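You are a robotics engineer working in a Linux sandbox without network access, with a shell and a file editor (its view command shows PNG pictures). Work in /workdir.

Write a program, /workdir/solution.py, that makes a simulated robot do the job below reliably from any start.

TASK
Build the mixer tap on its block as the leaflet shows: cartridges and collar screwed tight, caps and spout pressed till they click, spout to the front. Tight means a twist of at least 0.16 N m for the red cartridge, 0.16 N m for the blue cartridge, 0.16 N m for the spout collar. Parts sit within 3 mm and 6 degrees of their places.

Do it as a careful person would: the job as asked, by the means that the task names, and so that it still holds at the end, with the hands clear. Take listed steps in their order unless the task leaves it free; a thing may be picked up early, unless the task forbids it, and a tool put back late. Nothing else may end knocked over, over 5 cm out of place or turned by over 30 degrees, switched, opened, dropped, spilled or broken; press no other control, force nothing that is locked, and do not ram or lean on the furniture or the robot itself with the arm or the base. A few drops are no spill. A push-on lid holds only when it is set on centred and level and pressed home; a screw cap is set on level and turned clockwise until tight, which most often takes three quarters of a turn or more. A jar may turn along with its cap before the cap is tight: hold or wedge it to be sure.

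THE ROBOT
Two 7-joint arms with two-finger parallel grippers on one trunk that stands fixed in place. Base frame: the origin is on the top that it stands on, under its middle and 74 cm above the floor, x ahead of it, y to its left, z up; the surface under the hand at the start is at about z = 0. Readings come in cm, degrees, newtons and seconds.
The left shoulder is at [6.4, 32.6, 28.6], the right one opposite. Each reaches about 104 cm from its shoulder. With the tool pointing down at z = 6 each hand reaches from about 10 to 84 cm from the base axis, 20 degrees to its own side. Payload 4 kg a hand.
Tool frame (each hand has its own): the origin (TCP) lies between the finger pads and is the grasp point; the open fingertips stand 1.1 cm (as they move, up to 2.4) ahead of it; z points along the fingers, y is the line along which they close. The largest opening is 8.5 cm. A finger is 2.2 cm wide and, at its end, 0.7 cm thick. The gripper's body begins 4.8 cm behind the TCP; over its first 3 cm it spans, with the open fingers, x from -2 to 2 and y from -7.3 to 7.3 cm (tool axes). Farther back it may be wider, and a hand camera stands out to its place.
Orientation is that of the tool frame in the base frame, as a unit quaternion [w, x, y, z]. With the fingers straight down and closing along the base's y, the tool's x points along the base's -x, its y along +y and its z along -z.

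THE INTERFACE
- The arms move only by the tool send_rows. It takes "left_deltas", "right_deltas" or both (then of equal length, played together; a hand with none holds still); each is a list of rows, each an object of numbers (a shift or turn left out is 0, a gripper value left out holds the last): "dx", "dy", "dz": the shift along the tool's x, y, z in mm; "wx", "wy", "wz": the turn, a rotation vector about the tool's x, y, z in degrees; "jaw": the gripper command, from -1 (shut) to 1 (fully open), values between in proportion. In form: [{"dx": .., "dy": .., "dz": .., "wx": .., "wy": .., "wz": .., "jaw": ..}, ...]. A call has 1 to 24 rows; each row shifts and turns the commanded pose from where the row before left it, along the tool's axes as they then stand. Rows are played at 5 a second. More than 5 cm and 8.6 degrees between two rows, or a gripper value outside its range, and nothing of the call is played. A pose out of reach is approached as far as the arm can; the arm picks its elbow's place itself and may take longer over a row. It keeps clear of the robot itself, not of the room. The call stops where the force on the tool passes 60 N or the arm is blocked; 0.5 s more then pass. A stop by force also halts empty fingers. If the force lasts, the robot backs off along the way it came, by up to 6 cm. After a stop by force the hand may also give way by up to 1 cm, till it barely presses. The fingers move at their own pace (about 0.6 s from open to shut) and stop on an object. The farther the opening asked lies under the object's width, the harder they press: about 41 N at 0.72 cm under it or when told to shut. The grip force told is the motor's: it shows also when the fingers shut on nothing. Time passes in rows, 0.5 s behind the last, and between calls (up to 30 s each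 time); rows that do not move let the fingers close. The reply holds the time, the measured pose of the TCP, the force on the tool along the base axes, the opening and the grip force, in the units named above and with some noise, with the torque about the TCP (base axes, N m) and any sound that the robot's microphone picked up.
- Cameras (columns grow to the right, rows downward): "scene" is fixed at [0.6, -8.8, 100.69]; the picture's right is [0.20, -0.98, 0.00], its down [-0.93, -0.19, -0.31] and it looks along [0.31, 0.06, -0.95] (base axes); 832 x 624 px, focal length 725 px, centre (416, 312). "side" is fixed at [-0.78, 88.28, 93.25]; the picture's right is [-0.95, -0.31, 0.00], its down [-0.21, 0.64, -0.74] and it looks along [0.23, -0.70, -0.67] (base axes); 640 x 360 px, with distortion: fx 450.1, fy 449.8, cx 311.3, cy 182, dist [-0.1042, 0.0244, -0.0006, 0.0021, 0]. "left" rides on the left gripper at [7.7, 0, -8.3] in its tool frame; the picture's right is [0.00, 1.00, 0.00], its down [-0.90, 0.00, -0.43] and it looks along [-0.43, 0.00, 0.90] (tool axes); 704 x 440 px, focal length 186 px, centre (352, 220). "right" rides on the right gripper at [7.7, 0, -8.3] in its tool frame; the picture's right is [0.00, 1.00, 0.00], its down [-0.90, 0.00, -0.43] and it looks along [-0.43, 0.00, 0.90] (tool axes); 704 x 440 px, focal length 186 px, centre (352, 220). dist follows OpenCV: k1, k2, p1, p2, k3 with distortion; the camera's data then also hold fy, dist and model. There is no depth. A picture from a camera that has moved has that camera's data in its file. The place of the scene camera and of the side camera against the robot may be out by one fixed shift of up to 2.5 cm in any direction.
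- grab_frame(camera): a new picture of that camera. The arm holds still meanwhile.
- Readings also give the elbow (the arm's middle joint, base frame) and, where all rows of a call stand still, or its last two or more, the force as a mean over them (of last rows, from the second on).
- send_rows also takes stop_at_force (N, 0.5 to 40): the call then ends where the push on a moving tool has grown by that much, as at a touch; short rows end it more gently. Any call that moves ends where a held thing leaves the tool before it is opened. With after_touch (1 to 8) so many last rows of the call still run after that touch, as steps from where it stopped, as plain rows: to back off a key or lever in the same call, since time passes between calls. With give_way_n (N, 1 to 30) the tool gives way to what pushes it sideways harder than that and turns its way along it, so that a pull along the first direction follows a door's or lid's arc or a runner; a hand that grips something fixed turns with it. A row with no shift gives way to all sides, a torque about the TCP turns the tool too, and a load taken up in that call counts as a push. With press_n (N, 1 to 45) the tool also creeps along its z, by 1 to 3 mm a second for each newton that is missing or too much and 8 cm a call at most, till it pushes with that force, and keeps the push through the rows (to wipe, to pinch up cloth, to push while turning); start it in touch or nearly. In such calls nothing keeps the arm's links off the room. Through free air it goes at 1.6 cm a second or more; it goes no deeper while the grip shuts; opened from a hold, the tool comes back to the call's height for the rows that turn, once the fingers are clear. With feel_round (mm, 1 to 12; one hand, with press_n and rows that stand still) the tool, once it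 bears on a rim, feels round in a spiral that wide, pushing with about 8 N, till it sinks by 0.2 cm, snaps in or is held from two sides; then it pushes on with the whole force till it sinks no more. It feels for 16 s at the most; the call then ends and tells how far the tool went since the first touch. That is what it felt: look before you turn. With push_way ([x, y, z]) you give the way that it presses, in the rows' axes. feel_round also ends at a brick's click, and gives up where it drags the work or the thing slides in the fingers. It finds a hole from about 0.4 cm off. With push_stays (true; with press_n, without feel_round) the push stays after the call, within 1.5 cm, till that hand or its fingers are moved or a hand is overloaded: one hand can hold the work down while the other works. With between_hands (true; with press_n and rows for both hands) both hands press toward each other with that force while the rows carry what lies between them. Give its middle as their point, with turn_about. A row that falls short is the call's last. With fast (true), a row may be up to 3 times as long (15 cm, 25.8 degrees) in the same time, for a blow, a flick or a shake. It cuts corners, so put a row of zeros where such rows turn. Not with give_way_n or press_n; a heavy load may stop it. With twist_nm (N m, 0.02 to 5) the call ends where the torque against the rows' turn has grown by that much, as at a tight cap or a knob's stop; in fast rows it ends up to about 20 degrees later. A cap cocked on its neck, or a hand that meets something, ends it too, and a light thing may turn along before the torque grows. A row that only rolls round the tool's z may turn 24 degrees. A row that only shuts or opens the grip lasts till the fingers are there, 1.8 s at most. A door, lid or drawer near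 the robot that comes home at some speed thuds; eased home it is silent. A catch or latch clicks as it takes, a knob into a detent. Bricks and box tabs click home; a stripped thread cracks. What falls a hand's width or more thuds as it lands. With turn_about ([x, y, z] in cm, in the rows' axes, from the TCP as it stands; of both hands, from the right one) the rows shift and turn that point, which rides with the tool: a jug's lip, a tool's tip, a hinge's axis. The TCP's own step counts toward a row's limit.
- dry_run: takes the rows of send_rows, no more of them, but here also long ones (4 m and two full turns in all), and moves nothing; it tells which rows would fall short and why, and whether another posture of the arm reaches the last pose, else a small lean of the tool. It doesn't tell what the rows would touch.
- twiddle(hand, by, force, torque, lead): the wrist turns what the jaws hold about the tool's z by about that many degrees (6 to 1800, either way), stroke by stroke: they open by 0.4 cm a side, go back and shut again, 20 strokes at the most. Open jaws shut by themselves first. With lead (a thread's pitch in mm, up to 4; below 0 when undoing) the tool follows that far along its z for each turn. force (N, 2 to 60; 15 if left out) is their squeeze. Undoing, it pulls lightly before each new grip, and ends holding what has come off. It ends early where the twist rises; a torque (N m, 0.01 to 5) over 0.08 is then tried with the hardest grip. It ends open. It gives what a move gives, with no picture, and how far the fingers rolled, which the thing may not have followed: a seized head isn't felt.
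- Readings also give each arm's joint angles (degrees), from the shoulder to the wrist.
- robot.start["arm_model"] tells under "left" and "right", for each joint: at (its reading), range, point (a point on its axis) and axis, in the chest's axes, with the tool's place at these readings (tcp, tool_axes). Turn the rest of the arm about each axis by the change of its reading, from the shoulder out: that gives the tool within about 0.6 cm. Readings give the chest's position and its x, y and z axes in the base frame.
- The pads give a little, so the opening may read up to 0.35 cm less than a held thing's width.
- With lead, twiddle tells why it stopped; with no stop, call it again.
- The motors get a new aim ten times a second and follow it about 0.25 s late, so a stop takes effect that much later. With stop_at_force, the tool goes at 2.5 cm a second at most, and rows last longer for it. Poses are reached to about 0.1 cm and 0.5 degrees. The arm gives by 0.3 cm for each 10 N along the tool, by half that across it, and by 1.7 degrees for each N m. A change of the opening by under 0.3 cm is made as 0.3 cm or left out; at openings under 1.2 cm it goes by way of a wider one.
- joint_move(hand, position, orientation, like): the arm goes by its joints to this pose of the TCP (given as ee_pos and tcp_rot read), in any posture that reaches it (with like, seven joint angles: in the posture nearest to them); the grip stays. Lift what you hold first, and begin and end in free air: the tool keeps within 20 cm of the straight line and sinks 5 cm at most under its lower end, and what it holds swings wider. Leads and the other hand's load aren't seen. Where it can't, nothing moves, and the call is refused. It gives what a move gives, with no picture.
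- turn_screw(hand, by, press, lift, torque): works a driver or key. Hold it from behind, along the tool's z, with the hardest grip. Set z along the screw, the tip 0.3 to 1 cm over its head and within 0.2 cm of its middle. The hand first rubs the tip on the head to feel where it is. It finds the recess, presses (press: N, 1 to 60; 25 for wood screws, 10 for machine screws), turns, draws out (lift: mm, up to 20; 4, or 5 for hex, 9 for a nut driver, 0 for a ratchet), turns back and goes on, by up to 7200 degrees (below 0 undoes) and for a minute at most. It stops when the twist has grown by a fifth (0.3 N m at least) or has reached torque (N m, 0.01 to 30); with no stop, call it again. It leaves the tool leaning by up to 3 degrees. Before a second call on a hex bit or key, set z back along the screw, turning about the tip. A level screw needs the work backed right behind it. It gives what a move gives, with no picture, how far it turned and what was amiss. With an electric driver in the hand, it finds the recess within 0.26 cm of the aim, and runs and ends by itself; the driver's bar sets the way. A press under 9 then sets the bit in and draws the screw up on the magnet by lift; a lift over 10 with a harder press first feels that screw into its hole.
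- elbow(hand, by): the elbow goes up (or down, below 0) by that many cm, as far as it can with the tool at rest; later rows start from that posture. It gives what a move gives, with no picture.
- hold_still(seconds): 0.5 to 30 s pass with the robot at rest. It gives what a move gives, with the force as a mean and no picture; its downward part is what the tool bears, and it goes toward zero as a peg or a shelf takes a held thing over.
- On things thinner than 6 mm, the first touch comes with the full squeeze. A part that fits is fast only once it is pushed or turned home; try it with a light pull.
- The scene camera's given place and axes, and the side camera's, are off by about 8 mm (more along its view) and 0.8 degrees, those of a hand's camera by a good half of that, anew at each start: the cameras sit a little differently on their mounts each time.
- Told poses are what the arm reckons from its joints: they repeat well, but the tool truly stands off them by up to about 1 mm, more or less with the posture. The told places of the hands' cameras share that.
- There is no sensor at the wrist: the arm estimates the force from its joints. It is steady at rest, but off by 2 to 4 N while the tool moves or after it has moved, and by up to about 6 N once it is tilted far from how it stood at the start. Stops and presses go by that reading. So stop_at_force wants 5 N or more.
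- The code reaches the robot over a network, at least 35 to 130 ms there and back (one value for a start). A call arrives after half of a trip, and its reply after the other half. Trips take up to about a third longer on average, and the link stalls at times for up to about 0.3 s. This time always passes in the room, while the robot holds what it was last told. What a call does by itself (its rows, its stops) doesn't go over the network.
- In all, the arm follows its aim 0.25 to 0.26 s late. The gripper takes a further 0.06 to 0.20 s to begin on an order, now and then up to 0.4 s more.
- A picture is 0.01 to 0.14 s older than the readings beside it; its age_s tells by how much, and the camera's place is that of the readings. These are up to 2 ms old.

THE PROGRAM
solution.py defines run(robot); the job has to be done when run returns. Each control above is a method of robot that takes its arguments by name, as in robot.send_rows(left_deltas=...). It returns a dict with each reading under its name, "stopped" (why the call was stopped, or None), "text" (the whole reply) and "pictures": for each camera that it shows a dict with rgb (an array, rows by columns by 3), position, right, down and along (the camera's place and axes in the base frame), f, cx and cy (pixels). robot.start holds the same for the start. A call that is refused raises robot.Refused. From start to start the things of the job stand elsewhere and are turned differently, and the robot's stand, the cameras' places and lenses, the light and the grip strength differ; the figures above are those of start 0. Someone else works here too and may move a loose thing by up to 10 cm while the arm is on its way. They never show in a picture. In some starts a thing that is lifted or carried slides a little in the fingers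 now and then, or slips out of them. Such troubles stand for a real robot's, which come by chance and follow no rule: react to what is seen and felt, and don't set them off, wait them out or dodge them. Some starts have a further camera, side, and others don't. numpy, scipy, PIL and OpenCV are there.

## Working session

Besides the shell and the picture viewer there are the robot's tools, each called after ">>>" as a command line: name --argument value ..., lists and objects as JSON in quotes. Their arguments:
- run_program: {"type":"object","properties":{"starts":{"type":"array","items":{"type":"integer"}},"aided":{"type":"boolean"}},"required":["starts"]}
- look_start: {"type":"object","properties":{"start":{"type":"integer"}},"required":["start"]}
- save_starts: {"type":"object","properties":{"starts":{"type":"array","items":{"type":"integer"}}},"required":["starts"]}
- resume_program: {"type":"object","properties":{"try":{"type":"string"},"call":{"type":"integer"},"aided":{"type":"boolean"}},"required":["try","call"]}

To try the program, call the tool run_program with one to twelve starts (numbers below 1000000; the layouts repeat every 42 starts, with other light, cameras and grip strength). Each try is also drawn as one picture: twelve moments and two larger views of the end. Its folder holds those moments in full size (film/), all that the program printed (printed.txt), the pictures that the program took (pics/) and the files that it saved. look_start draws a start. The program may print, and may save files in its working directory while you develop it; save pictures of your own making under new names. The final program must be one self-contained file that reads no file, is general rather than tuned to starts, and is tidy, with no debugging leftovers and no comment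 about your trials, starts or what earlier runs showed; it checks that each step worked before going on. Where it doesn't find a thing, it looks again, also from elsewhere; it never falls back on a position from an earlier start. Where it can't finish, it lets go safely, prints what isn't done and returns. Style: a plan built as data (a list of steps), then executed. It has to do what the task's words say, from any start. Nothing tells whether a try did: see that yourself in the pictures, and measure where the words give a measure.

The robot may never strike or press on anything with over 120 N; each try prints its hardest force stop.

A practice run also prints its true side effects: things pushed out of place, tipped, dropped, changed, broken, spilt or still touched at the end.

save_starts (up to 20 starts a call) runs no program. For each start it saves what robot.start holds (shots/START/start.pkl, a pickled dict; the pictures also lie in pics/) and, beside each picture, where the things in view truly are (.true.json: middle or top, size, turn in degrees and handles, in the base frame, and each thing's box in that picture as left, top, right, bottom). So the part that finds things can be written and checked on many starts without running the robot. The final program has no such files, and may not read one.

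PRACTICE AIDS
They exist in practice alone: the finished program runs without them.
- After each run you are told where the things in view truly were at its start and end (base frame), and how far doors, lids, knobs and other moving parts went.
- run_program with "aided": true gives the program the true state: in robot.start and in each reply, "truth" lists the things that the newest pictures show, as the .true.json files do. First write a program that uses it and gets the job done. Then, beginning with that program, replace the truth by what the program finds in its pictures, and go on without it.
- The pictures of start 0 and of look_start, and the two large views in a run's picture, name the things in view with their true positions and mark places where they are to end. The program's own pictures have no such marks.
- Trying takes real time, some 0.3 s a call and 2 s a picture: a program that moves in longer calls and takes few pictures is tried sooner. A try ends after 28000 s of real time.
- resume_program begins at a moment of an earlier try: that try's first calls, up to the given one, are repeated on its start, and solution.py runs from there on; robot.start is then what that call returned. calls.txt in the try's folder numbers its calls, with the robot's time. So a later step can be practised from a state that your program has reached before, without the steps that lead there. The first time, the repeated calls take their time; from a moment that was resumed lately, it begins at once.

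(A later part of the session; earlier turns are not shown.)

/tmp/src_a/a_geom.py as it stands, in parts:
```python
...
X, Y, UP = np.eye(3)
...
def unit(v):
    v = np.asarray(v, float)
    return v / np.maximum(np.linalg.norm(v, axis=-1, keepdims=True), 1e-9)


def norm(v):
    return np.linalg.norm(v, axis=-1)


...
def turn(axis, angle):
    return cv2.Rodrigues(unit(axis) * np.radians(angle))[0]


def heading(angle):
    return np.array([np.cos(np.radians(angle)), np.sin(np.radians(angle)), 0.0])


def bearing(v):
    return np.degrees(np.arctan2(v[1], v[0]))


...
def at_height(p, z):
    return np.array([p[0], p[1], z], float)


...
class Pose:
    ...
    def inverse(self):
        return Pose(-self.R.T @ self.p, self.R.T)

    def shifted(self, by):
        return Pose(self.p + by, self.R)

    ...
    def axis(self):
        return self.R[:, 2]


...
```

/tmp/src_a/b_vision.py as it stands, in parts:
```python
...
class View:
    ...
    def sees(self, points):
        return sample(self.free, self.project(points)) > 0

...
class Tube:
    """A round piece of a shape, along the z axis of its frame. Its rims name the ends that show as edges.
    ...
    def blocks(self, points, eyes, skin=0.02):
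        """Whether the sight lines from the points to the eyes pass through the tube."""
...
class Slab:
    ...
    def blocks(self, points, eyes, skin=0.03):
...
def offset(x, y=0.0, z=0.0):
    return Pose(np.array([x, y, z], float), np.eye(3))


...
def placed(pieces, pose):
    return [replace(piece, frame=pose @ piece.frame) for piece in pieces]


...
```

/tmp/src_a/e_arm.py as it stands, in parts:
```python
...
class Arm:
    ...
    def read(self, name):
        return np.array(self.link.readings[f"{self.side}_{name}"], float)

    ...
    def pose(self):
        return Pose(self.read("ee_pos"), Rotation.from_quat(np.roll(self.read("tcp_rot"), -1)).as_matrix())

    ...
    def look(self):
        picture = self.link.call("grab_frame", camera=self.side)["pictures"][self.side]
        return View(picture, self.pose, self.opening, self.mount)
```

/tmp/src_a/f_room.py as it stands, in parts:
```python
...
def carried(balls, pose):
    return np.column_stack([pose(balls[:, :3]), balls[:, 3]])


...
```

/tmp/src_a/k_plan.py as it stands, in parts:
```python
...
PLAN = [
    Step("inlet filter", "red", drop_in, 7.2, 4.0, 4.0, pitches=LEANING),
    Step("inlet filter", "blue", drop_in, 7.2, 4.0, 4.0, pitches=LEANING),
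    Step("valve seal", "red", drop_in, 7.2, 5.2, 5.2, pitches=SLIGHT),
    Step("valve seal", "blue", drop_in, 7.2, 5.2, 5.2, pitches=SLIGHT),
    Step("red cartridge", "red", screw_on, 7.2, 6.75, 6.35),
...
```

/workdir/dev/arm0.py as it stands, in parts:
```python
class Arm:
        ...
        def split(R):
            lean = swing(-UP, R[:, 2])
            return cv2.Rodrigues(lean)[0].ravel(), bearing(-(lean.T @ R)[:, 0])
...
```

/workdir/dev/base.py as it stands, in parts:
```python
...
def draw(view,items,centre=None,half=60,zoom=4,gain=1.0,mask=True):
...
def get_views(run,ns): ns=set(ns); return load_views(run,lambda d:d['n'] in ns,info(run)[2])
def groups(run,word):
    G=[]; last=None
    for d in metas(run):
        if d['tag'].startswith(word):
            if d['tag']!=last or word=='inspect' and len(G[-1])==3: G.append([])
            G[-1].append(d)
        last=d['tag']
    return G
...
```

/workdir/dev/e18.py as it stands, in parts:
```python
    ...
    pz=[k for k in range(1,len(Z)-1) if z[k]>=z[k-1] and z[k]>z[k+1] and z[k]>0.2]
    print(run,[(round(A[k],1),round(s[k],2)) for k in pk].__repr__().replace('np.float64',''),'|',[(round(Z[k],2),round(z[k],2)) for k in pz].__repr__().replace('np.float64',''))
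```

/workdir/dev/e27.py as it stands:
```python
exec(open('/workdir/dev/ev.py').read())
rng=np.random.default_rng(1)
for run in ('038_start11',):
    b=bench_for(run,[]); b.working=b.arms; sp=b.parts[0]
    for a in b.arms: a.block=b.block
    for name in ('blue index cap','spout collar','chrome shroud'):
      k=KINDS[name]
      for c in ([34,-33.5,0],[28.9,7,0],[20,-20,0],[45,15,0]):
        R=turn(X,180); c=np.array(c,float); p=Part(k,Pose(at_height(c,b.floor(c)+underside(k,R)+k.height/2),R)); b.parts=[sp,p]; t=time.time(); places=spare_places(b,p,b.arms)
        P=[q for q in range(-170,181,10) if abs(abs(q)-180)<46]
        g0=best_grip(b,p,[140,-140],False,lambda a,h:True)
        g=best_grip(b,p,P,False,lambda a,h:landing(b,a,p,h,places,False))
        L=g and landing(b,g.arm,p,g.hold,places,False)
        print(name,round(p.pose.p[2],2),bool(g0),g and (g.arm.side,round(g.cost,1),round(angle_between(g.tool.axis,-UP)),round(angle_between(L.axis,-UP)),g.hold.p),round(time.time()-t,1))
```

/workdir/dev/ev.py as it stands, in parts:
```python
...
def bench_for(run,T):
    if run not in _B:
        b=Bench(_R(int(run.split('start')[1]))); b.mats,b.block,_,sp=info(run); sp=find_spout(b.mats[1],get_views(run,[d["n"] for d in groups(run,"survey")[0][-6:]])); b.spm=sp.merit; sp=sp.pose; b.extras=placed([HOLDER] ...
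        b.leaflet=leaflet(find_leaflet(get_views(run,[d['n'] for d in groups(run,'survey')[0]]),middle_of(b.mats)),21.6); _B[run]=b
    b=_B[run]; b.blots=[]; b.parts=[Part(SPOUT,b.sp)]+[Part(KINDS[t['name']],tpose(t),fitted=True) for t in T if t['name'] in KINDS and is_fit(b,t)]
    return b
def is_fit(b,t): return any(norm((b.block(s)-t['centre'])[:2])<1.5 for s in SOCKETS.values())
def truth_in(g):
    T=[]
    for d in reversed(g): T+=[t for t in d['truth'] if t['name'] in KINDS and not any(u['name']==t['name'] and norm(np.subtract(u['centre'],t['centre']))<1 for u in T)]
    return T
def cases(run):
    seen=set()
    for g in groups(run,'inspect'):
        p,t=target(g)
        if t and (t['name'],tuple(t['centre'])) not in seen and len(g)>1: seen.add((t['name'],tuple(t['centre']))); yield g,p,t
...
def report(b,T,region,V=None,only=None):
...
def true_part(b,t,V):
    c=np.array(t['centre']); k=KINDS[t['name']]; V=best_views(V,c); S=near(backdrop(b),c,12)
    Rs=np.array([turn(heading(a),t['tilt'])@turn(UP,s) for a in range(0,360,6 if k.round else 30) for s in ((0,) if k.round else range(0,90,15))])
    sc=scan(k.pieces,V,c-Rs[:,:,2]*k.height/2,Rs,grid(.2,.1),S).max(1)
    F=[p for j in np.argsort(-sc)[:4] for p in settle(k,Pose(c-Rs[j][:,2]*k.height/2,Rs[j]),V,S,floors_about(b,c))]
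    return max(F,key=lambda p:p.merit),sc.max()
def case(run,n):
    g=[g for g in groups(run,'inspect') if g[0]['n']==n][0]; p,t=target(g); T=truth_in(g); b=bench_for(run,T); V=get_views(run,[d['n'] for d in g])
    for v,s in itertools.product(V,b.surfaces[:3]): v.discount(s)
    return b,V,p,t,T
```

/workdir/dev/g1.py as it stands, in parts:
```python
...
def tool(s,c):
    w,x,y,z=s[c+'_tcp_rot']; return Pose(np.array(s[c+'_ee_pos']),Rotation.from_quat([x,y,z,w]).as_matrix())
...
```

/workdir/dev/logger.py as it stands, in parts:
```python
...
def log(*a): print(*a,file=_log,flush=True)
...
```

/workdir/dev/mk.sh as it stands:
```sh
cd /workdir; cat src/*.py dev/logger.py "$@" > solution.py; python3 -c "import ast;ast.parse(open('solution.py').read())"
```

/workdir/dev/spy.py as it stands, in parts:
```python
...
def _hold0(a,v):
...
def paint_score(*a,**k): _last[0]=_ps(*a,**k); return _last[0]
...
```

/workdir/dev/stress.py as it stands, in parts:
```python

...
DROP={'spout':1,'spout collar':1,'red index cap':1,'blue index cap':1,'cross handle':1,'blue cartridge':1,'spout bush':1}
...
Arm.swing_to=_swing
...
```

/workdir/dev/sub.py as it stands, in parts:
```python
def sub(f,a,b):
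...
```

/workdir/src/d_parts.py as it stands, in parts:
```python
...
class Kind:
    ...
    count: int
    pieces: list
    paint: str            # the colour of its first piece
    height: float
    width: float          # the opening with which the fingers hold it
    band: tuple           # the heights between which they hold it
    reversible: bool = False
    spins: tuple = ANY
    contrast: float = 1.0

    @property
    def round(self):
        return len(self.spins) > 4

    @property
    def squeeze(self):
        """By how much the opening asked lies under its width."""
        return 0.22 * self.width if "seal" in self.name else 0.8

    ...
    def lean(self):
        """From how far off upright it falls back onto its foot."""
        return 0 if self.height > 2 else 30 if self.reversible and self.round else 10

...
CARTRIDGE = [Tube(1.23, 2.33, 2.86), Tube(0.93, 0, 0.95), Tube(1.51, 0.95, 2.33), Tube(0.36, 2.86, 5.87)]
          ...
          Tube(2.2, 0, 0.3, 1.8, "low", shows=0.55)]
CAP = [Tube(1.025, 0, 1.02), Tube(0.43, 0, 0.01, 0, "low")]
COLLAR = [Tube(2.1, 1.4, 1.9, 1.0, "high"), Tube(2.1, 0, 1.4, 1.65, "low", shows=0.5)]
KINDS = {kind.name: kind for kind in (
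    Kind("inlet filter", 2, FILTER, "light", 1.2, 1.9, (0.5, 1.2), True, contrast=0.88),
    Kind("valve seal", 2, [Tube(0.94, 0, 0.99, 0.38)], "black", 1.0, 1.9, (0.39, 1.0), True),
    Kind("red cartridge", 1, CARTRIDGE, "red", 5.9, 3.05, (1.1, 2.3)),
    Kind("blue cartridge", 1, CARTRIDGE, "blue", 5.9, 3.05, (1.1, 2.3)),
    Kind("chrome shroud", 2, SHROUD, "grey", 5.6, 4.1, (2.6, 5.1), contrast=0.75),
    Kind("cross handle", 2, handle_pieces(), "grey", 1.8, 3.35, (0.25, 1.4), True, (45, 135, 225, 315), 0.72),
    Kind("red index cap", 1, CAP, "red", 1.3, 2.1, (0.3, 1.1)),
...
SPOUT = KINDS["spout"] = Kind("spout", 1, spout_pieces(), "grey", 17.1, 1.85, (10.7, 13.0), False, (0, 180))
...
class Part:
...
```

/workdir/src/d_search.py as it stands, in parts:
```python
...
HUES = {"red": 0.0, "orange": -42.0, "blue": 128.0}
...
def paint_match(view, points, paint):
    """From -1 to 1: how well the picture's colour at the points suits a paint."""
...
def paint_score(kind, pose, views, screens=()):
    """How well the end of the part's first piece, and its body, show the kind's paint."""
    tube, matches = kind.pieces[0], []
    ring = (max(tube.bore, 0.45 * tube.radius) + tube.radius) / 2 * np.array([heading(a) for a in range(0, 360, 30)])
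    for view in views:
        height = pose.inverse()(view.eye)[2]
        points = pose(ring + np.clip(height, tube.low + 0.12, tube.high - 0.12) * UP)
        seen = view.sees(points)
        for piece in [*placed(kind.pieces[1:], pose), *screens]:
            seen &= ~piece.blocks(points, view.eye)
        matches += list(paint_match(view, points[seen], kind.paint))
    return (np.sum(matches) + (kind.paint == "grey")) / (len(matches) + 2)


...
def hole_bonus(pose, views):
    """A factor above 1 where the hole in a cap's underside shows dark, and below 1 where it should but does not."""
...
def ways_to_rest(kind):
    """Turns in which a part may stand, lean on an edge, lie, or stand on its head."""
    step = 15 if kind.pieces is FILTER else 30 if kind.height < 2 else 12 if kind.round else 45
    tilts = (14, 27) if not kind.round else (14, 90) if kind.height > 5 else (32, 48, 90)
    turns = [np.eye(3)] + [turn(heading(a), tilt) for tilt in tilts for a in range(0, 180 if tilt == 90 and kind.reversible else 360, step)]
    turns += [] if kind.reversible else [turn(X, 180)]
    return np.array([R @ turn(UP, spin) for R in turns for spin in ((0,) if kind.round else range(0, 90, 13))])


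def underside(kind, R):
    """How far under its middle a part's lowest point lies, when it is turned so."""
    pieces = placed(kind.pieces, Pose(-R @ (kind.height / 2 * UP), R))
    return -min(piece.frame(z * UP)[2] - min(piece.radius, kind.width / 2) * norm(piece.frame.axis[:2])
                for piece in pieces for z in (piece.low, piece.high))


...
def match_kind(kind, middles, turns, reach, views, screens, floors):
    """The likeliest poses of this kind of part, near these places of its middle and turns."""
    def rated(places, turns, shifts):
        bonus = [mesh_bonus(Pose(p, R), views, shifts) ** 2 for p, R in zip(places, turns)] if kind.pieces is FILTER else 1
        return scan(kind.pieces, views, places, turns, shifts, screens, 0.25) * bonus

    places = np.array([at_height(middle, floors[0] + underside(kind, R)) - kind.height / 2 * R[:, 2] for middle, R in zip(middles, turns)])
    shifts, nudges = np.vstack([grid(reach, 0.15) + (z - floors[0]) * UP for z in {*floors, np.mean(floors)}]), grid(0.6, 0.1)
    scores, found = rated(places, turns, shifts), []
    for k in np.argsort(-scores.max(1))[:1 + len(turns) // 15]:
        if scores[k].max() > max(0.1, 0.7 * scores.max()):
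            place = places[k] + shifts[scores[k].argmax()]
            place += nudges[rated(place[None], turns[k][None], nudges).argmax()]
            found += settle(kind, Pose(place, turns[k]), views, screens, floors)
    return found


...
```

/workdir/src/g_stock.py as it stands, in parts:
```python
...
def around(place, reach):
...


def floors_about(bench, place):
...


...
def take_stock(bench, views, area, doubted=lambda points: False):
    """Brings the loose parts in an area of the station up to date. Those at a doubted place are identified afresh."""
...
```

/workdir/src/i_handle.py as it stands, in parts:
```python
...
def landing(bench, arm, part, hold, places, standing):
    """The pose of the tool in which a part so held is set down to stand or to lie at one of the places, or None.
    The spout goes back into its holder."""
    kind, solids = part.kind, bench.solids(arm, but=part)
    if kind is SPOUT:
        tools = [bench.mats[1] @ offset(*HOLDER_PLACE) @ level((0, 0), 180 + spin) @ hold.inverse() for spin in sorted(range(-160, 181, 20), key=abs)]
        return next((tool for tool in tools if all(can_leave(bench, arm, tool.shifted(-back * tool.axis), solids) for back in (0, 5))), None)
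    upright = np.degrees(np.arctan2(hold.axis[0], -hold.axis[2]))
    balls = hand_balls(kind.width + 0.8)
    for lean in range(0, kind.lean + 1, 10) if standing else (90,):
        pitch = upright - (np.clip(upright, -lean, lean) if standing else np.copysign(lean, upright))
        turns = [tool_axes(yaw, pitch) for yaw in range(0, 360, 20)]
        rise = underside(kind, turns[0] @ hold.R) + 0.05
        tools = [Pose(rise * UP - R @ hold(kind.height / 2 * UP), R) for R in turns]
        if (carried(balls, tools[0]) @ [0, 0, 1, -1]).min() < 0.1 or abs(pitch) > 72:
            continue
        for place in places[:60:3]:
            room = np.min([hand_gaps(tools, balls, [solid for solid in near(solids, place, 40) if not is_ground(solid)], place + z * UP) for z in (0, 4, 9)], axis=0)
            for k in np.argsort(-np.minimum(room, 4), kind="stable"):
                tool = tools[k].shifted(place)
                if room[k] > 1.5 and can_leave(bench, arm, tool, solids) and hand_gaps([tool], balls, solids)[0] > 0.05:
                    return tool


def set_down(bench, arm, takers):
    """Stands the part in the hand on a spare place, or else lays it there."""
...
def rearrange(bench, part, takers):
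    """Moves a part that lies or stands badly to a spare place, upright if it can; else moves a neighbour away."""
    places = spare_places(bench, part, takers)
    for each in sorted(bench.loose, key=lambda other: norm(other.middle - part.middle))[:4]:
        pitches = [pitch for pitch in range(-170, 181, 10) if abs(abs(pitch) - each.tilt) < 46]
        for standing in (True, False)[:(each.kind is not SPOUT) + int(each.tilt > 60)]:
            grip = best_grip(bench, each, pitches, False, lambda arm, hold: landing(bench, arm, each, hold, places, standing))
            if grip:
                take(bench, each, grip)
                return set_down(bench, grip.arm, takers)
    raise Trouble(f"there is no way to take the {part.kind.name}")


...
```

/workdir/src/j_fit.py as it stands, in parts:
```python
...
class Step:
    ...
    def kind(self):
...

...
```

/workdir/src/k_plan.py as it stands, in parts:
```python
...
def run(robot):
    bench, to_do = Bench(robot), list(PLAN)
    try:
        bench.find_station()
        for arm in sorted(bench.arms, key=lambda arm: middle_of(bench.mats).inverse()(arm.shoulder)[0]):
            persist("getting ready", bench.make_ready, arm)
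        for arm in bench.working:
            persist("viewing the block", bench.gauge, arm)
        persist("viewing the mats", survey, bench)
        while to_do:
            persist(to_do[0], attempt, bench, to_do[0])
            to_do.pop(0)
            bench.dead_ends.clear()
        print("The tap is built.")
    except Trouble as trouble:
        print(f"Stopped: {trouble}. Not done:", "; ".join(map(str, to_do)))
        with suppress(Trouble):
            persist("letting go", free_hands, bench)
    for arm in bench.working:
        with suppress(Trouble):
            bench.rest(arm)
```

```bash
cd /workdir && cat > /tmp/p.py <<'EOF'
exec(open('/workdir/dev/sub.py').read())
sub('d_search','''    return -min(piece.frame(z * UP)[2] - min(piece.radius, kind.width / 2) * norm(piece.frame.axis[:2])
                for piece in pieces for z in (piece.low, piece.high))''','''    rims = [min(piece.radius, kind.width / 2) * norm(piece.frame.axis[:2]) - piece.frame(z * UP)[2]
            for piece in pieces for z in (piece.low, piece.high)]
    return max(kind.height / 2 * abs(R[2, 2]), *rims)''')
sub('d_search','''    tilts = (14, 27) if not kind.round else (14, 90) if kind.height > 5 else (32, 48, 90)
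    turns = [np.eye(3)] + [turn(heading(a), tilt) for tilt in tilts for a''','''    turns = [np.eye(3)] + [turn(heading(a), tilt) for tilt in kind.tilts for a''')
sub('d_parts','''    contrast: float = 1.0
''','''    contrast: float = 1.0
    tilts: tuple = (32, 48, 90)     # at which it may lean or lie
''')
sub('d_parts','"red", 5.9, 3.05, (1.1, 2.3))','"red", 5.9, 3.05, (1.1, 2.3), tilts=(14, 90, 107))')
sub('d_parts','"blue", 5.9, 3.05, (1.1, 2.3))','"blue", 5.9, 3.05, (1.1, 2.3), tilts=(14, 90, 107))')
sub('d_parts','contrast=0.75)','contrast=0.75, tilts=(14, 90))')
sub('d_parts','(45, 135, 225, 315), 0.72)','(45, 135, 225, 315), 0.72, (14, 27))')
sub('d_search','''    for k in np.argsort(-scores.max(1))[:1 + len(turns) // 15]:''','''    for k in {*np.argsort(-scores.max(1))[:1 + len(turns) // 15], *np.flatnonzero(turns[:, 2, 2] < -0.99)}:''')
sub('i_handle','''    for each in sorted(bench.loose, key=lambda other: norm(other.middle - part.middle))[:4]:''','''    group = [other for other in bench.loose if around(part.middle, 9)(other.middle) and (other is part or other.kind is not SPOUT)]
    for each in sorted(group, key=lambda other: norm(other.middle - part.middle))[:4]:''')
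sub('k_plan','''            bench.dead_ends.clear()
''','''            bench.parts = [part for part in bench.parts if part.fitted or any(step.kind is part.kind for step in to_do)]
            bench.dead_ends.clear()
''')
EOF
python3 /tmp/p.py
cat > dev/e29.py <<'EOF'
exec(open('/workdir/dev/ev.py').read())
for run in sorted(os.listdir('data')):
    for g,p,t in cases(run):
        k=KINDS[t['name']]
        if not k.reversible and t['tilt']>120 or run>'037' and 'cap' in k.name:
            b,V,p,t,T=case(run,g[0]['n']); c=np.array(t['centre']); turns=ways_to_rest(k)
            F=sorted(match_kind(k,[c]*len(turns),turns,1.0,V,[],floors_about(b,c)),key=lambda p:-p.merit)
            if t['tilt']>3 or F[0].tilt>3 or max([f.merit for f in F if f.tilt>100],default=0)>0.75*F[0].merit:
                print(run,g[0]['n'],k.name,t['tilt'],t['foot_top_z'],floors_about(b,c),[(round(f.tilt),round(f.merit,2)) for f in F],round(norm(F[0].middle-c),2))
EOF
python3 dev/e29.py 2>&1 | sed 's/np.float64//g' | tail -30; python3 dev/e27.py 2>&1 | tail -14
```

```text
023_start28 419 chrome shroud 180 [0.0, 5.6] [0.0] [(180, (1.38)), (177, (1.32)), (13, (0.86)), (0, (0.39))] 0.08
023_start28 453 chrome shroud 180 [0.0, 5.6] [0.0] [(180, (1.28)), (178, (1.09)), (0, (1.0)), (10, (0.85)), (15, (0.75)), (16, (0.7)), (0, (0.48))] 0.07
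023_start28 468 chrome shroud 180 [0.0, 5.6] [0.0] [(180, (1.44)), (178, (1.19)), (0, (0.97)), (11, (0.83)), (11, (0.83)), (11, (0.7)), (0, (0.53)), (0, (0.43)), (0, (0.35))] 0.07
037_start20 650 blue index cap 90 [-0.2, 2.2] [0.0] [(31, (0.76)), (32, (0.69)), (31, (0.69)), (180, (0.39)), (178, (0.31))] 0.21
037_start20 686 blue index cap 180 [0.0, 1.3] [0.0] [(180, (2.8)), (179, (2.25)), (28, (1.41)), (27, (1.39))] 0.16
037_start20 724 blue index cap 180 [0.0, 1.3] [0.0] [(180, (2.73)), (178, (2.2)), (26, (1.33)), (27, (1.28))] 0.05
038_start11 735 blue index cap 180 [1.0, 2.3] [1.0] [(180, (2.38)), (179, (1.93)), (0, (1.52)), (23, (1.19))] 0.06
038_start11 905 blue index cap 180 [0.0, 1.3] [0.0] [(180, (2.51)), (177, (2.03)), (0, (1.5)), (26, (1.19))] 0.06
038_start8 881 red index cap 180 [1.0, 2.3] [1.0] [(180, (2.75)), (178, (2.23)), (0, (1.71)), (23, (1.44))] 0.07
038_start8 965 red index cap 180 [1.0, 2.3] [1.0] [(180, (2.76)), (178, (2.22)), (0, (1.66)), (24, (1.45))] 0.06
038_start84 1026 blue index cap 180 [1.0, 2.3] [1.0] [(180, (2.4)), (178, (2.03)), (0, (1.69)), (28, (1.16))] 0.11
blue index cap 2.3 True None 3.9
blue index cap 1.3 True None 5.1
blue index cap 1.3 True None 5.1
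blue index cap 1.3 False None 3.4
spout collar 2.9 True ('right', np.float64(6.5), 20, 70, array([-0.46, -0.  ,  0.92])) 3.7
spout collar 1.9 True ('right', np.float64(6.5), 20, 70, array([-0.46,  0.  ,  0.92])) 4.4
spout collar 1.9 True ('right', np.float64(6.5), 20, 70, array([-0.46,  0.  ,  0.92])) 3.9
spout collar 1.9 False None 3.9
chrome shroud 6.6 True ('right', np.float64(5.1), 40, 50, array([-2.47, -0.  , -1.8 ])) 1.9
chrome shroud 5.6 True ('left', np.float64(5.1), 40, 50, array([-2.47, -0.  , -1.8 ])) 1.9
chrome shroud 5.6 True ('right', np.float64(5.1), 40, 50, array([-2.47, -0.  , -1.8 ])) 2.0
chrome shroud 5.6 True ('left', np.float64(6.5), 40, 50, array([-2.47,  0.  , -0.55])) 4.3
```

```bash
cd /workdir && cat > /tmp/p.py <<'EOF'
exec(open('/workdir/dev/sub.py').read())
sub('d_parts','30 if self.reversible and self.round else 10','30 if self.round else 10')
sub('i_handle','''        if (carried(balls, tools[0]) @ [0, 0, 1, -1]).min() < 0.1 or abs(pitch) > 72:
            continue
''','''        fall = max(0.1 - (carried(balls, tools[0]) @ [0, 0, 1, -1]).min(), 0)
        if fall > (0 if standing else 0.5) or abs(pitch) > 72:
            continue
        tools = [tool.shifted(fall * UP) for tool in tools]
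''')
EOF
python3 /tmp/p.py; sed -i "s/for name in ('blue index cap','spout collar','chrome shroud')/for name in ('blue index cap','spout collar')/" dev/e27.py; python3 dev/e27.py 2>&1 | tail -14
cat > /tmp/v.py <<'EOF'
exec(open('/workdir/dev/ev.py').read())
b,V,p,t,T=case('037_start20',650); q,s=true_part(b,t,V); print(t,q.merit,q.tilt,q.middle,s,paint_score(q.kind,q.pose,V),hole_bonus(q.pose,V))
for v in V: print([ (u['centre'],u['tilt']) for u in v.meta['truth'] if u['name']==t['name']])
cv2.imwrite('dev/out/a.png',np.vstack([np.hstack([draw(v,[(q.kind.pieces,q.pose)]*k,q.middle,25,6,1.3,False) for v in V]) for k in (0,1)]))
EOF
python3 /tmp/v.py | cut -c1-600
```

```text
blue index cap 2.3 True ('right', np.float64(6.4), 40, 50, array([0.2 , 0.  , 1.79])) 3.4
blue index cap 1.3 True ('left', np.float64(6.4), 40, 50, array([0.2 , 0.  , 1.79])) 4.2
blue index cap 1.3 True ('right', np.float64(6.4), 40, 50, array([0.2 , 0.  , 1.79])) 4.2
blue index cap 1.3 False None 3.4
spout collar 2.9 True ('right', np.float64(6.5), 20, 70, array([-0.46, -0.  ,  0.92])) 3.6
spout collar 1.9 True ('right', np.float64(6.5), 20, 70, array([-0.46,  0.  ,  0.92])) 4.2
spout collar 1.9 True ('right', np.float64(6.5), 20, 70, array([-0.46,  0.  ,  0.92])) 3.8
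spout collar 1.9 False None 3.9
{'name': 'blue index cap', 'centre': [39.3, 6.7, 1.0], 'size': [2.1, 2.1, 1.3], 'yaw': -126.0, 'tilt': 90, 'foot_top_z': [-0.2, 2.2]} 1.0686562496260132 89.99999999999982 [39.29  6.7   1.03] 0.42814486485526493 0.8820528101021927 1.0
[([39.3, 6.7, 1.0], 90)]
[([39.3, 6.7, 1.0], 90)]
[([39.3, 6.7, 1.0], 90)]
```

View /workdir/dev/out/a.png

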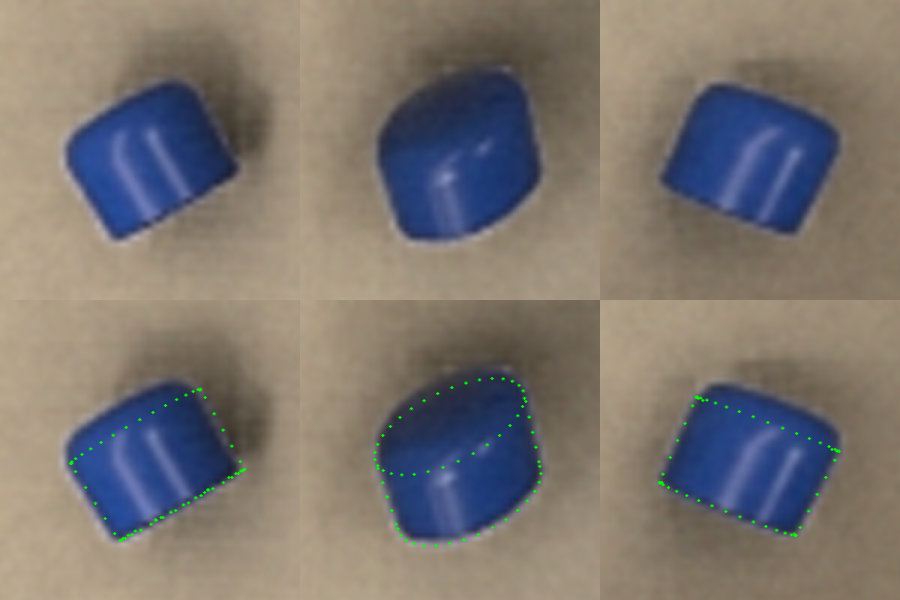

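```bash
cd /workdir && grep -n "^class Tube" -A72 src/b_vision.py | cut -c1-190; grep -n "^def outlines" -A32 src/b_vision.py
```

```text
99:class Tube:
100-    """A round piece of a shape, along the z axis of its frame. Its rims name the ends that show as edges.
101-    A mirror's outline shows less than that of a painted piece, and least where it stands upright."""
102-    radius: float
103-    low: float
104-    high: float
105-    bore: float = 0.0
106-    rims: str = "low high"
107-    frame: Pose = field(default_factory=lambda: offset(0))
108-    shows: float = 1.0
109-
110-    def outline(self, eyes, spacing):
111-        """Points and tangents of the rims and of the two side lines, for each eye."""
112-        points, tangents = [], []
113-        for end in self.rims.split():
114-            for r in filter(None, (self.radius, self.bore)):
115-                a = np.linspace(0, 2 * np.pi, max(8, int(2 * np.pi * r / spacing)), endpoint=False)
116-                ring = np.stack([r * np.cos(a), r * np.sin(a), np.full_like(a, getattr(self, end))], -1)
117-                points.append(np.broadcast_to(ring, (len(eyes), *ring.shape)))
118-                tangents.append(np.broadcast_to(np.stack([-np.sin(a), np.cos(a), 0 * a], -1), points[-1].shape))
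119-        local = self.frame.inverse()(eyes)
120-        spread = np.arccos(np.clip(self.radius / np.maximum(norm(local[:, :2]), 1e-6), 0, 1))
121-        count = max(1, int((self.high - self.low) / spacing))
122-        z = self.low + (np.arange(count) + 0.5) / count * (self.high - self.low)
123-        for side in (-1, 1):
124-            a = (np.arctan2(local[:, 1], local[:, 0]) + side * spread)[:, None]
125-            points.append(np.stack(np.broadcast_arrays(self.radius * np.cos(a), self.radius * np.sin(a), z), -1))
126-            tangents.append(np.broadcast_to(UP, points[-1].shape))
127-        return self.frame(np.concatenate(points, 1)), np.concatenate(tangents, 1) @ self.frame.R.T
128-
129-    def blocks(self, points, eyes, skin=0.02):
130-        """Whether the sight lines from the points to the eyes pass through the tube."""
131-        back = self.frame.inverse()
132-        p = back(points)
133-        d = back(eyes) - p
134-        dz = np.where(np.abs(d[..., 2]) < 1e-6, 1e-6, d[..., 2])
135-        ta, tb = (self.low + skin - p[..., 2]) / dz, (self.high - skin - p[..., 2]) / dz
136-        t0, t1 = np.maximum(np.minimum(ta, tb), 0), np.minimum(np.maximum(ta, tb), 1)
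137-        a = d[..., 0] ** 2 + d[..., 1] ** 2 + 1e-9
138-        b = p[..., 0] * d[..., 0] + p[..., 1] * d[..., 1]
139-        c = p[..., 0] ** 2 + p[..., 1] ** 2
140-        nearest, first, last = (c + t * (2 * b + a * t) for t in (np.minimum(np.maximum(-b / a, t0), t1), t0, t1))
141-        hit = (t1 > t0) & (nearest < (self.radius - skin) ** 2)
142-        return hit & (np.maximum(first, last) > (self.bore + skin) ** 2) if self.bore else hit
143-
144-    def corners(self):
145-        return self.frame([self.radius * heading(a) + z * UP for a in range(0, 360, 30) for z in (self.low, self.high)])
146-
147-    def distance(self, points):
148-        p = (points - self.frame.p) @ self.frame.R
149-        return outside(norm(p[..., :2]) - self.radius, np.maximum(self.low - p[..., 2], p[..., 2] - self.high))
150-
151-
152-@dataclass
153-class Slab:
154-    """A box whose top face gives its outline."""
155-    half: tuple
156-    low: float
157-    high: float
158-    frame: Pose = field(default_factory=lambda: offset(0))
159-    shows: float = 1.0
160-
161-    def outline(self, eyes, spacing):
162-        points, tangents = [], []
163-        for k, side in itertools.product((0, 1), (-1, 1)):
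164-            along = np.arange(0.3 - self.half[k], self.half[k] - 0.29, 3 * spacing)
165-            line = np.outer(along, np.eye(3)[k]) + side * self.half[1 - k] * np.eye(3)[1 - k]
166-            facing = side * self.frame.inverse()(eyes)[:, 1 - k] > self.half[1 - k]
167-            points.append(line + np.where(facing, self.low, self.high)[:, None, None] * UP)
168-            tangents.append(np.broadcast_to(np.eye(3)[k], points[-1].shape))
169-        return self.frame(np.concatenate(points, 1)), np.concatenate(tangents, 1) @ self.frame.R.T
170-
171-    def blocks(self, points, eyes, skin=0.03):
206:def outlines(pieces, view, places, turns, spacing=0.2, screens=()):
207-    """The outline of a shape for many poses at once: its points in space, the image normals, and which are seen."""
208-    eyes = np.einsum("hi,hij->hj", view.eye - places, turns)
209-    points, tangents = zip(*(piece.outline(eyes, spacing) for piece in pieces))
210-    counts = [each.shape[1] for each in points]
211-    shows = np.repeat([piece.shows for piece in pieces], counts)
212-    upright = turns[:, 2] @ np.repeat([piece.frame.axis for piece in pieces], counts, axis=0).T
213-    points, tangents = np.concatenate(points, 1), np.concatenate(tangents, 1)
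214-    seen = np.ones(points.shape[:2], bool)
215-    for piece in pieces:
216-        seen &= ~piece.blocks(points, eyes[:, None])
217-    points, tangents = points @ turns.transpose(0, 2, 1) + places[:, None], tangents @ turns.transpose(0, 2, 1)
218-    for piece in screens:
219-        seen &= ~piece.blocks(points, view.eye)
220-    uv = view.project(points)
221-    step = (view.project(points + 0.01 * tangents) - uv) * 100
222-    weight = seen * norm(step) * norm(points - view.eye) / view.focal[0]
223-    return points, uv, unit(step[..., ::-1] * [1, -1]), np.minimum(weight, 1.0) * shows ** (3 ** upright)
224-
225-
226-def doubled(normals):
227-    return np.stack([normals[..., 0] ** 2 - normals[..., 1] ** 2, 2 * normals[..., 0] * normals[..., 1]], -1)
228-
229-
230-def outline(pieces, pose, view, spacing=0.15, screens=()):
231-    """The seen outline of a shape in one pose."""
232-    points, uv, normals, weight = (a[0] for a in outlines(pieces, view, pose.p[None], pose.R[None], spacing, screens))
233-    keep = (weight > 0.05) & (sample(view.free, uv) > 0)
234-    return points[keep], uv[keep], normals[keep], weight[keep]
235-
236-
237-def agreement(pieces, pose, views, screens=(), spacing=0.15):
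238-    """How well the outline lies on edges of the pictures, from about 0 to 1."""
```

```bash
cd /workdir && cat > /tmp/p.py <<'EOF'
exec(open('/workdir/dev/sub.py').read())
sub('b_vision','''and least where it stands upright."""
    radius: float
    low: float
    high: float
    bore: float = 0.0
    rims: str = "low high"
    frame: Pose = field(default_factory=lambda: offset(0))
    shows: float = 1.0
''','''and least where it stands upright."""
    radius: float
    low: float
    high: float
    bore: float = 0.0
    rims: str = "low high"
    frame: Pose = field(default_factory=lambda: offset(0))
    shows: float = 1.0
    crown: float = 0.0    # the share by which a rounded top makes it look longer from the side
''')
sub('b_vision','''            tangents.append(np.broadcast_to(UP, points[-1].shape))
        return self.frame(np.concatenate(points, 1)), np''','''            tangents.append(np.broadcast_to(UP, points[-1].shape))
        stretch = 1 + self.crown * (1 - np.abs(unit(local)[:, None, 2:])) * UP
        return self.frame(stretch * np.concatenate(points, 1)), np''')
sub('d_parts','CAP = [Tube(1.025, 0, 1.02),','CAP = [Tube(1.025, 0, 1.0, crown=0.25),')
EOF
python3 /tmp/p.py; python3 dev/e29.py 2>&1 | sed 's/np.float64//g' | grep -v shroud | tail -30
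cat > /tmp/v.py <<'EOF'
exec(open('/workdir/dev/ev.py').read())
ims=[]
for run in ('038_start84','038_start8','038_start86','038_start11','037_start18','034_start6'):
    for g in groups(run,'inspect'):
        p=np.array([*map(float,g[0]['tag'].split()[1:]),2]); T=truth_in(g); t=[t for t in T if 'cartr' in t['name'] and t['tilt']>30 and norm((t['centre']-p)[:2])<2]
        if t:
            t=t[0]; b,V,_,_,T=case(run,g[0]['n']); q,s=true_part(b,t,V); print(run,g[0]['n'],t['centre'],t['tilt'],round(q.merit,2),round(q.tilt),round(paint_score(q.kind,q.pose,V),2),floors_about(b,q.middle)); row=[]
            for v in V:
                tube=CARTRIDGE[0]; e=q.pose.inverse()(v.eye); ring=0.89*np.array([heading(a) for a in range(0,360,30)]); P=q.pose(ring+np.clip(e[2],tube.low+.12,tube.high-.12)*UP)
                seen=v.sees(P)
                for piece in placed(CARTRIDGE[1:],q.pose): seen&=~piece.blocks(P,v.eye)
                print('   ',unit(e)[2].round(2),paint_match(v,P[seen],q.kind.paint).round(1))
                row.append(draw(v,[([Tube(0.89,2.5,2.7,0,'high')],q.pose)],q.middle,24,5,1.3,False))
            ims.append(np.hstack(row)); break
cv2.imwrite('dev/out/a.png',np.vstack([np.hstack(ims[k:k+2]) for k in (0,2)]))
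EOF
python3 /tmp/v.py | cut -c1-200
```

```text
037_start20 650 blue index cap 90 [-0.2, 2.2] [0.0] [(90, (1.42)), (88, (1.19)), (31, (0.72)), (31, (0.7)), (180, (0.39)), (178, (0.31))] 0.03
037_start20 686 blue index cap 180 [0.0, 1.3] [0.0] [(180, (2.8)), (179, (2.25)), (0, (1.76)), (27, (1.39))] 0.16
037_start20 724 blue index cap 180 [0.0, 1.3] [0.0] [(180, (2.73)), (178, (2.21)), (0, (1.59)), (30, (1.27))] 0.05
038_start11 735 blue index cap 180 [1.0, 2.3] [1.0] [(180, (2.38)), (179, (1.93)), (0, (1.51)), (18, (1.19))] 0.06
038_start11 905 blue index cap 180 [0.0, 1.3] [0.0] [(180, (2.51)), (178, (2.03)), (0, (1.49)), (27, (1.17))] 0.06
038_start8 881 red index cap 180 [1.0, 2.3] [1.0] [(180, (2.75)), (178, (2.23)), (0, (1.7)), (25, (1.47))] 0.07
038_start8 965 red index cap 180 [1.0, 2.3] [1.0] [(180, (2.76)), (178, (2.22)), (0, (1.65)), (23, (1.45))] 0.06
038_start84 1026 blue index cap 180 [1.0, 2.3] [1.0] [(180, (2.4)), (178, (2.03)), (0, (1.69)), (29, (1.15))] 0.11
038_start84 371 [27.7, -21.4, 1.2] 107 1.06 104 0.28 [0.0, 1.6]
    -0.05 [0.1 1.  1. ]
    0.23 [-1.  -1.  -0.1  0.6  1.   0.8  0.8  1.   1.   0.6 -0.  -1. ]
    -0.2 []
038_start8 357 [36.9, -17.7, 1.2] 107 1.0 106 0.26 [0.0]
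    -0.1 []
    0.29 [-1.  -1.  -0.   1.   1.   1.   1.   1.   1.   0.4 -0.9]
    -0.21 []
038_start86 363 [31.0, -31.8, 1.2] 107 1.69 106 0.8 [0.0, 1.0]
    0.17 [1.  1.  1.  1.  1.  1.  1.  1.  0.2 1.  1.  1. ]
    -0.26 []
    -0.42 []
037_start18 331 [26.8, -41.2, 2.5] 90 2.17 90 0.92 [1.0]
    -0.15 []
    0.13 [1. 1. 1. 1. 1. 1. 1. 1. 1. 1. 1. 1.]
    0.54 [1. 1. 1. 1. 1. 1. 1. 1. 1. 1.]
034_start6 349 [23.7, -23.9, 2.5] 90 1.64 90 0.63 [1.0]
    0.38 [-0.2  0.8  1.   1.   1.   0.8  1.   1.   0.1 -0.1]
    0.31 [-0.   1.   1.   1.   1.   1.   1.   1.   1.  -0.6]
    -0.18 []
```

View /workdir/dev/out/a.png

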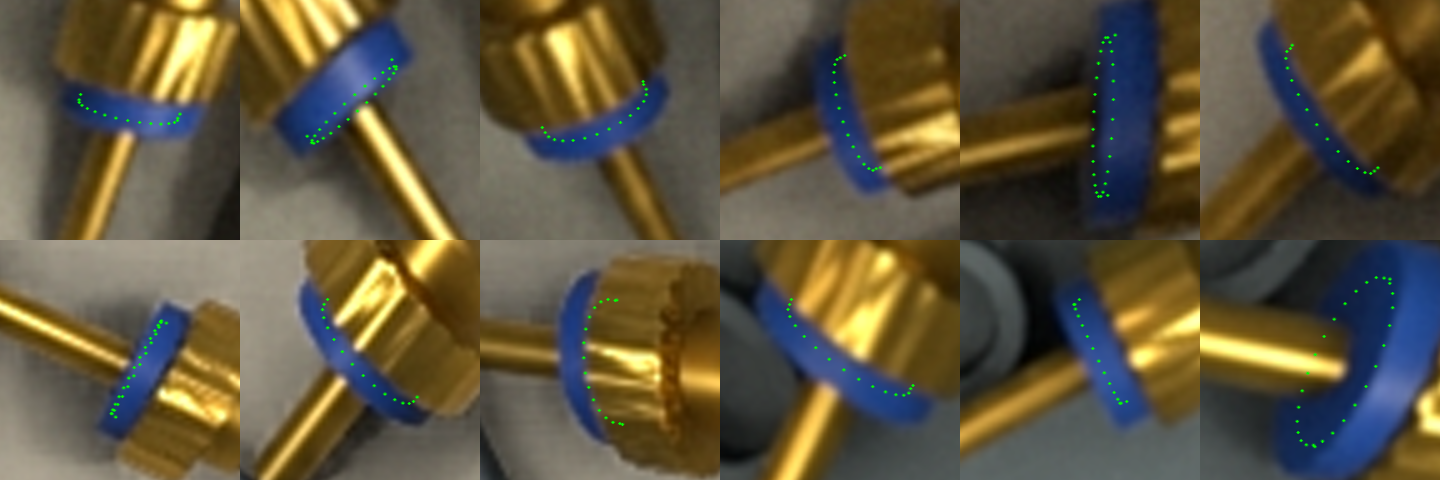

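```bash
cd /workdir && cat > /tmp/p.py <<'EOF'
exec(open('/workdir/dev/sub.py').read())
sub('d_search','''    """How well the end of the part's first piece, and its body, show the kind's paint."""''','''    """How well the part's first piece shows the kind's paint: at its end, or on its side if that is coloured and faces the view."""''')
sub('d_search','''        height = pose.inverse()(view.eye)[2]
        points = pose(ring + np.clip(height, tube.low + 0.12, tube.high - 0.12) * UP)
''','''        eye = pose.inverse()(view.eye)
        points = pose(ring + np.clip(eye[2], tube.low + 0.12, tube.high - 0.12) * UP)
        if kind.paint in HUES and abs(unit(eye)[2]) < 0.45:
            points = pose([at_height(tube.radius * heading(bearing(eye) + a), 0.4 * tube.low + 0.6 * tube.high) for a in range(-50, 51, 10)])
''')
EOF
python3 /tmp/p.py
cat > dev/e30.py <<'EOF'
exec(open('/workdir/dev/ev.py').read())
for run in ('038_start84','038_start8','038_start86','038_start11','037_start18','034_start6','037_start20'):
    for g in groups(run,'around')+groups(run,'inspect'):
        p=np.array([*map(float,g[0]['tag'].split()[1:]),2]); T=truth_in(g); r=16 if g[0]['tag'][0]=='a' else 2
        t=[t for t in T if ('cartr' in t['name'] or 'cap' in t['name'] and t['tilt']<120) and t['tilt']>30 and norm((t['centre']-p)[:2])<r]
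        if t:
            b=bench_for(run,T); V=get_views(run,[d['n'] for d in g]); reg=around(p,max(r,9)); t0=time.time()
            b.parts+=[Part(k,offset(-50),3.0) for k in KINDS.values() if k is not SPOUT for _ in range(k.count-sum(u['name']==k.name and (is_fit(b,u) or reg(np.array(u['centre']))) for u in T))]
            take_stock(b,V,reg); print(run,g[0]['n'],g[0]['tag'][:3],round(time.time()-t0),*report(b,T,reg)[0])
EOF
timeout 560 python3 dev/e30.py 2>&1 | cut -c1-220 | tail -30
```

```text
038_start84 362 aro 4 chrshr1.2 blucar*0.8 OFF(e0.26 t95/107)
038_start84 377 aro 4 chrshr1.2 MISS(blucar t107)
038_start84 491 aro 3 chrshr1.2 blucar*1.3
038_start84 371 ins 3 blucar*1.6 OFF(e0.06 t101/107)
038_start84 467 ins 3 blucar*1.4 OFF(e0.36 t95/107)
038_start84 485 ins 3 blucar*1.4
038_start84 590 ins 3 blucar*1.6
038_start8 349 aro 3 blucar*1.4
038_start8 357 ins 3 blucar*1.6
038_start86 355 aro 3 chrshr1.7 blucar*1.4
038_start86 411 aro 3 crohan1.4 sposea2.5 blucar*1.9
038_start86 363 ins 2 blucar*1.5
038_start86 419 ins 2 blucar*2.0
037_start18 331 ins 3 blucar*1.8
034_start6 349 ins 8 crohan1.0 blucar*1.9
034_start6 379 ins 3 blucar*1.8
037_start20 638 aro 1 sposea*1.4 OFF(e0.25 t9/35) spobus1.4 blucap*1.5
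037_start20 650 ins 2 sposea*1.5 OFF(e0.30 t17/35) spobus1.3 blucap*1.4
```

```bash
cd /workdir && cat > dev/short.py <<'EOF'
DROP.clear(); DROP.update({'spout':1,'red index cap':1,'blue index cap':1,'blue cartridge':1})
def _put(b,a,s): log('  FITTED',s.part,'(put down)',_hold0(a,a.look())[1]); set_down(b,a,b.working)
PLAN[:]=[replace(s,fit=_put) for s in PLAN if 'cap' in s.part or s.part=='blue cartridge']+[s for s in PLAN if s.socket=='spout']+[replace(s,fit=_put,socket='none') for s in PLAN if s.socket!='spout']
_att=attempt
def attempt(b,s): return s.socket!='none' and _att(b,s)
EOF
sh dev/mk.sh dev/spy.py dev/stress.py dev/short.py; cat dev/d.sh
```

```text
# compact summary, one line per step
cd /workdir; for r in "$@"; do echo "== $r"; grep -v "^[0-9]* pic" runs/$r/log.txt | grep "^[^0-9]\|REFUSED\|thud\|crack" | grep -v "sighted\|lined up\|pressed top True" | awk '!/^stock/ || /MISS|OFF|EXTRA/' | python3 -c "
import sys,re
out=''
for l in sys.stdin:
    l=l.strip()
    if l.startswith('stock'): l='stock '+l.split()[1]+' '+' '.join(re.findall(r'(?:\S+ OFF|MISS|EXTRA)\([^)]*\)',l))
    l=re.sub(r'^STEP (\S+ )?(\S+) (\S+) t (\d+).*',r'\n\2 \3 \4:',l); l=re.sub(r'^STEP (\S+) \S+ (\S+) (\S+) t (\d+).*',r'\n\2 \3 \4:',l)
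    l=re.sub(r'^take .* (l|r)(?:eft|ight) \[.*?\] tilt (\d+) tool (\d+).*? cost (\S+).*',r'take \1 t\2 p\3 c\4',l).replace(' t0','').replace(' p0','')
    if l.startswith('true in hand'):
        v=[float(x) for x in re.findall(r'-?\d+\.?\d*',l)]
        if len(v)==4 and max(map(abs,v[:3]))<.13 and min(v[3],180-v[3])<3: continue
        l='HAND '+str(v)
    m=re.match(r'FITTED.*\[(.*), (.*), (.*)\] tilt (\d+) yaw \S+ z .* socket \[(.*)\]',l)
    if m:
        s=[float(x) for x in m[5].split()]; e=((float(m[1])-s[0])**2+(float(m[2])-s[1])**2)**.5
        l=f'OK z{m[3]}'+(f' TILT {m[4]}' if 2<int(m[4])<178 else '')+(f' e{e:.2f}' if e>.17 else '')
    m=re.match(r'lowered to (\S+) asked',l)
    if m: l='low '+m[1]
    l=re.sub(r'TROUBLE in \w* ?: ','!! ',l).replace('in bore True','bore'); l=re.sub(' +',' ',l)
    out+=l+'; '
print(out)
" | cut -c1-${W:-420}; done
```

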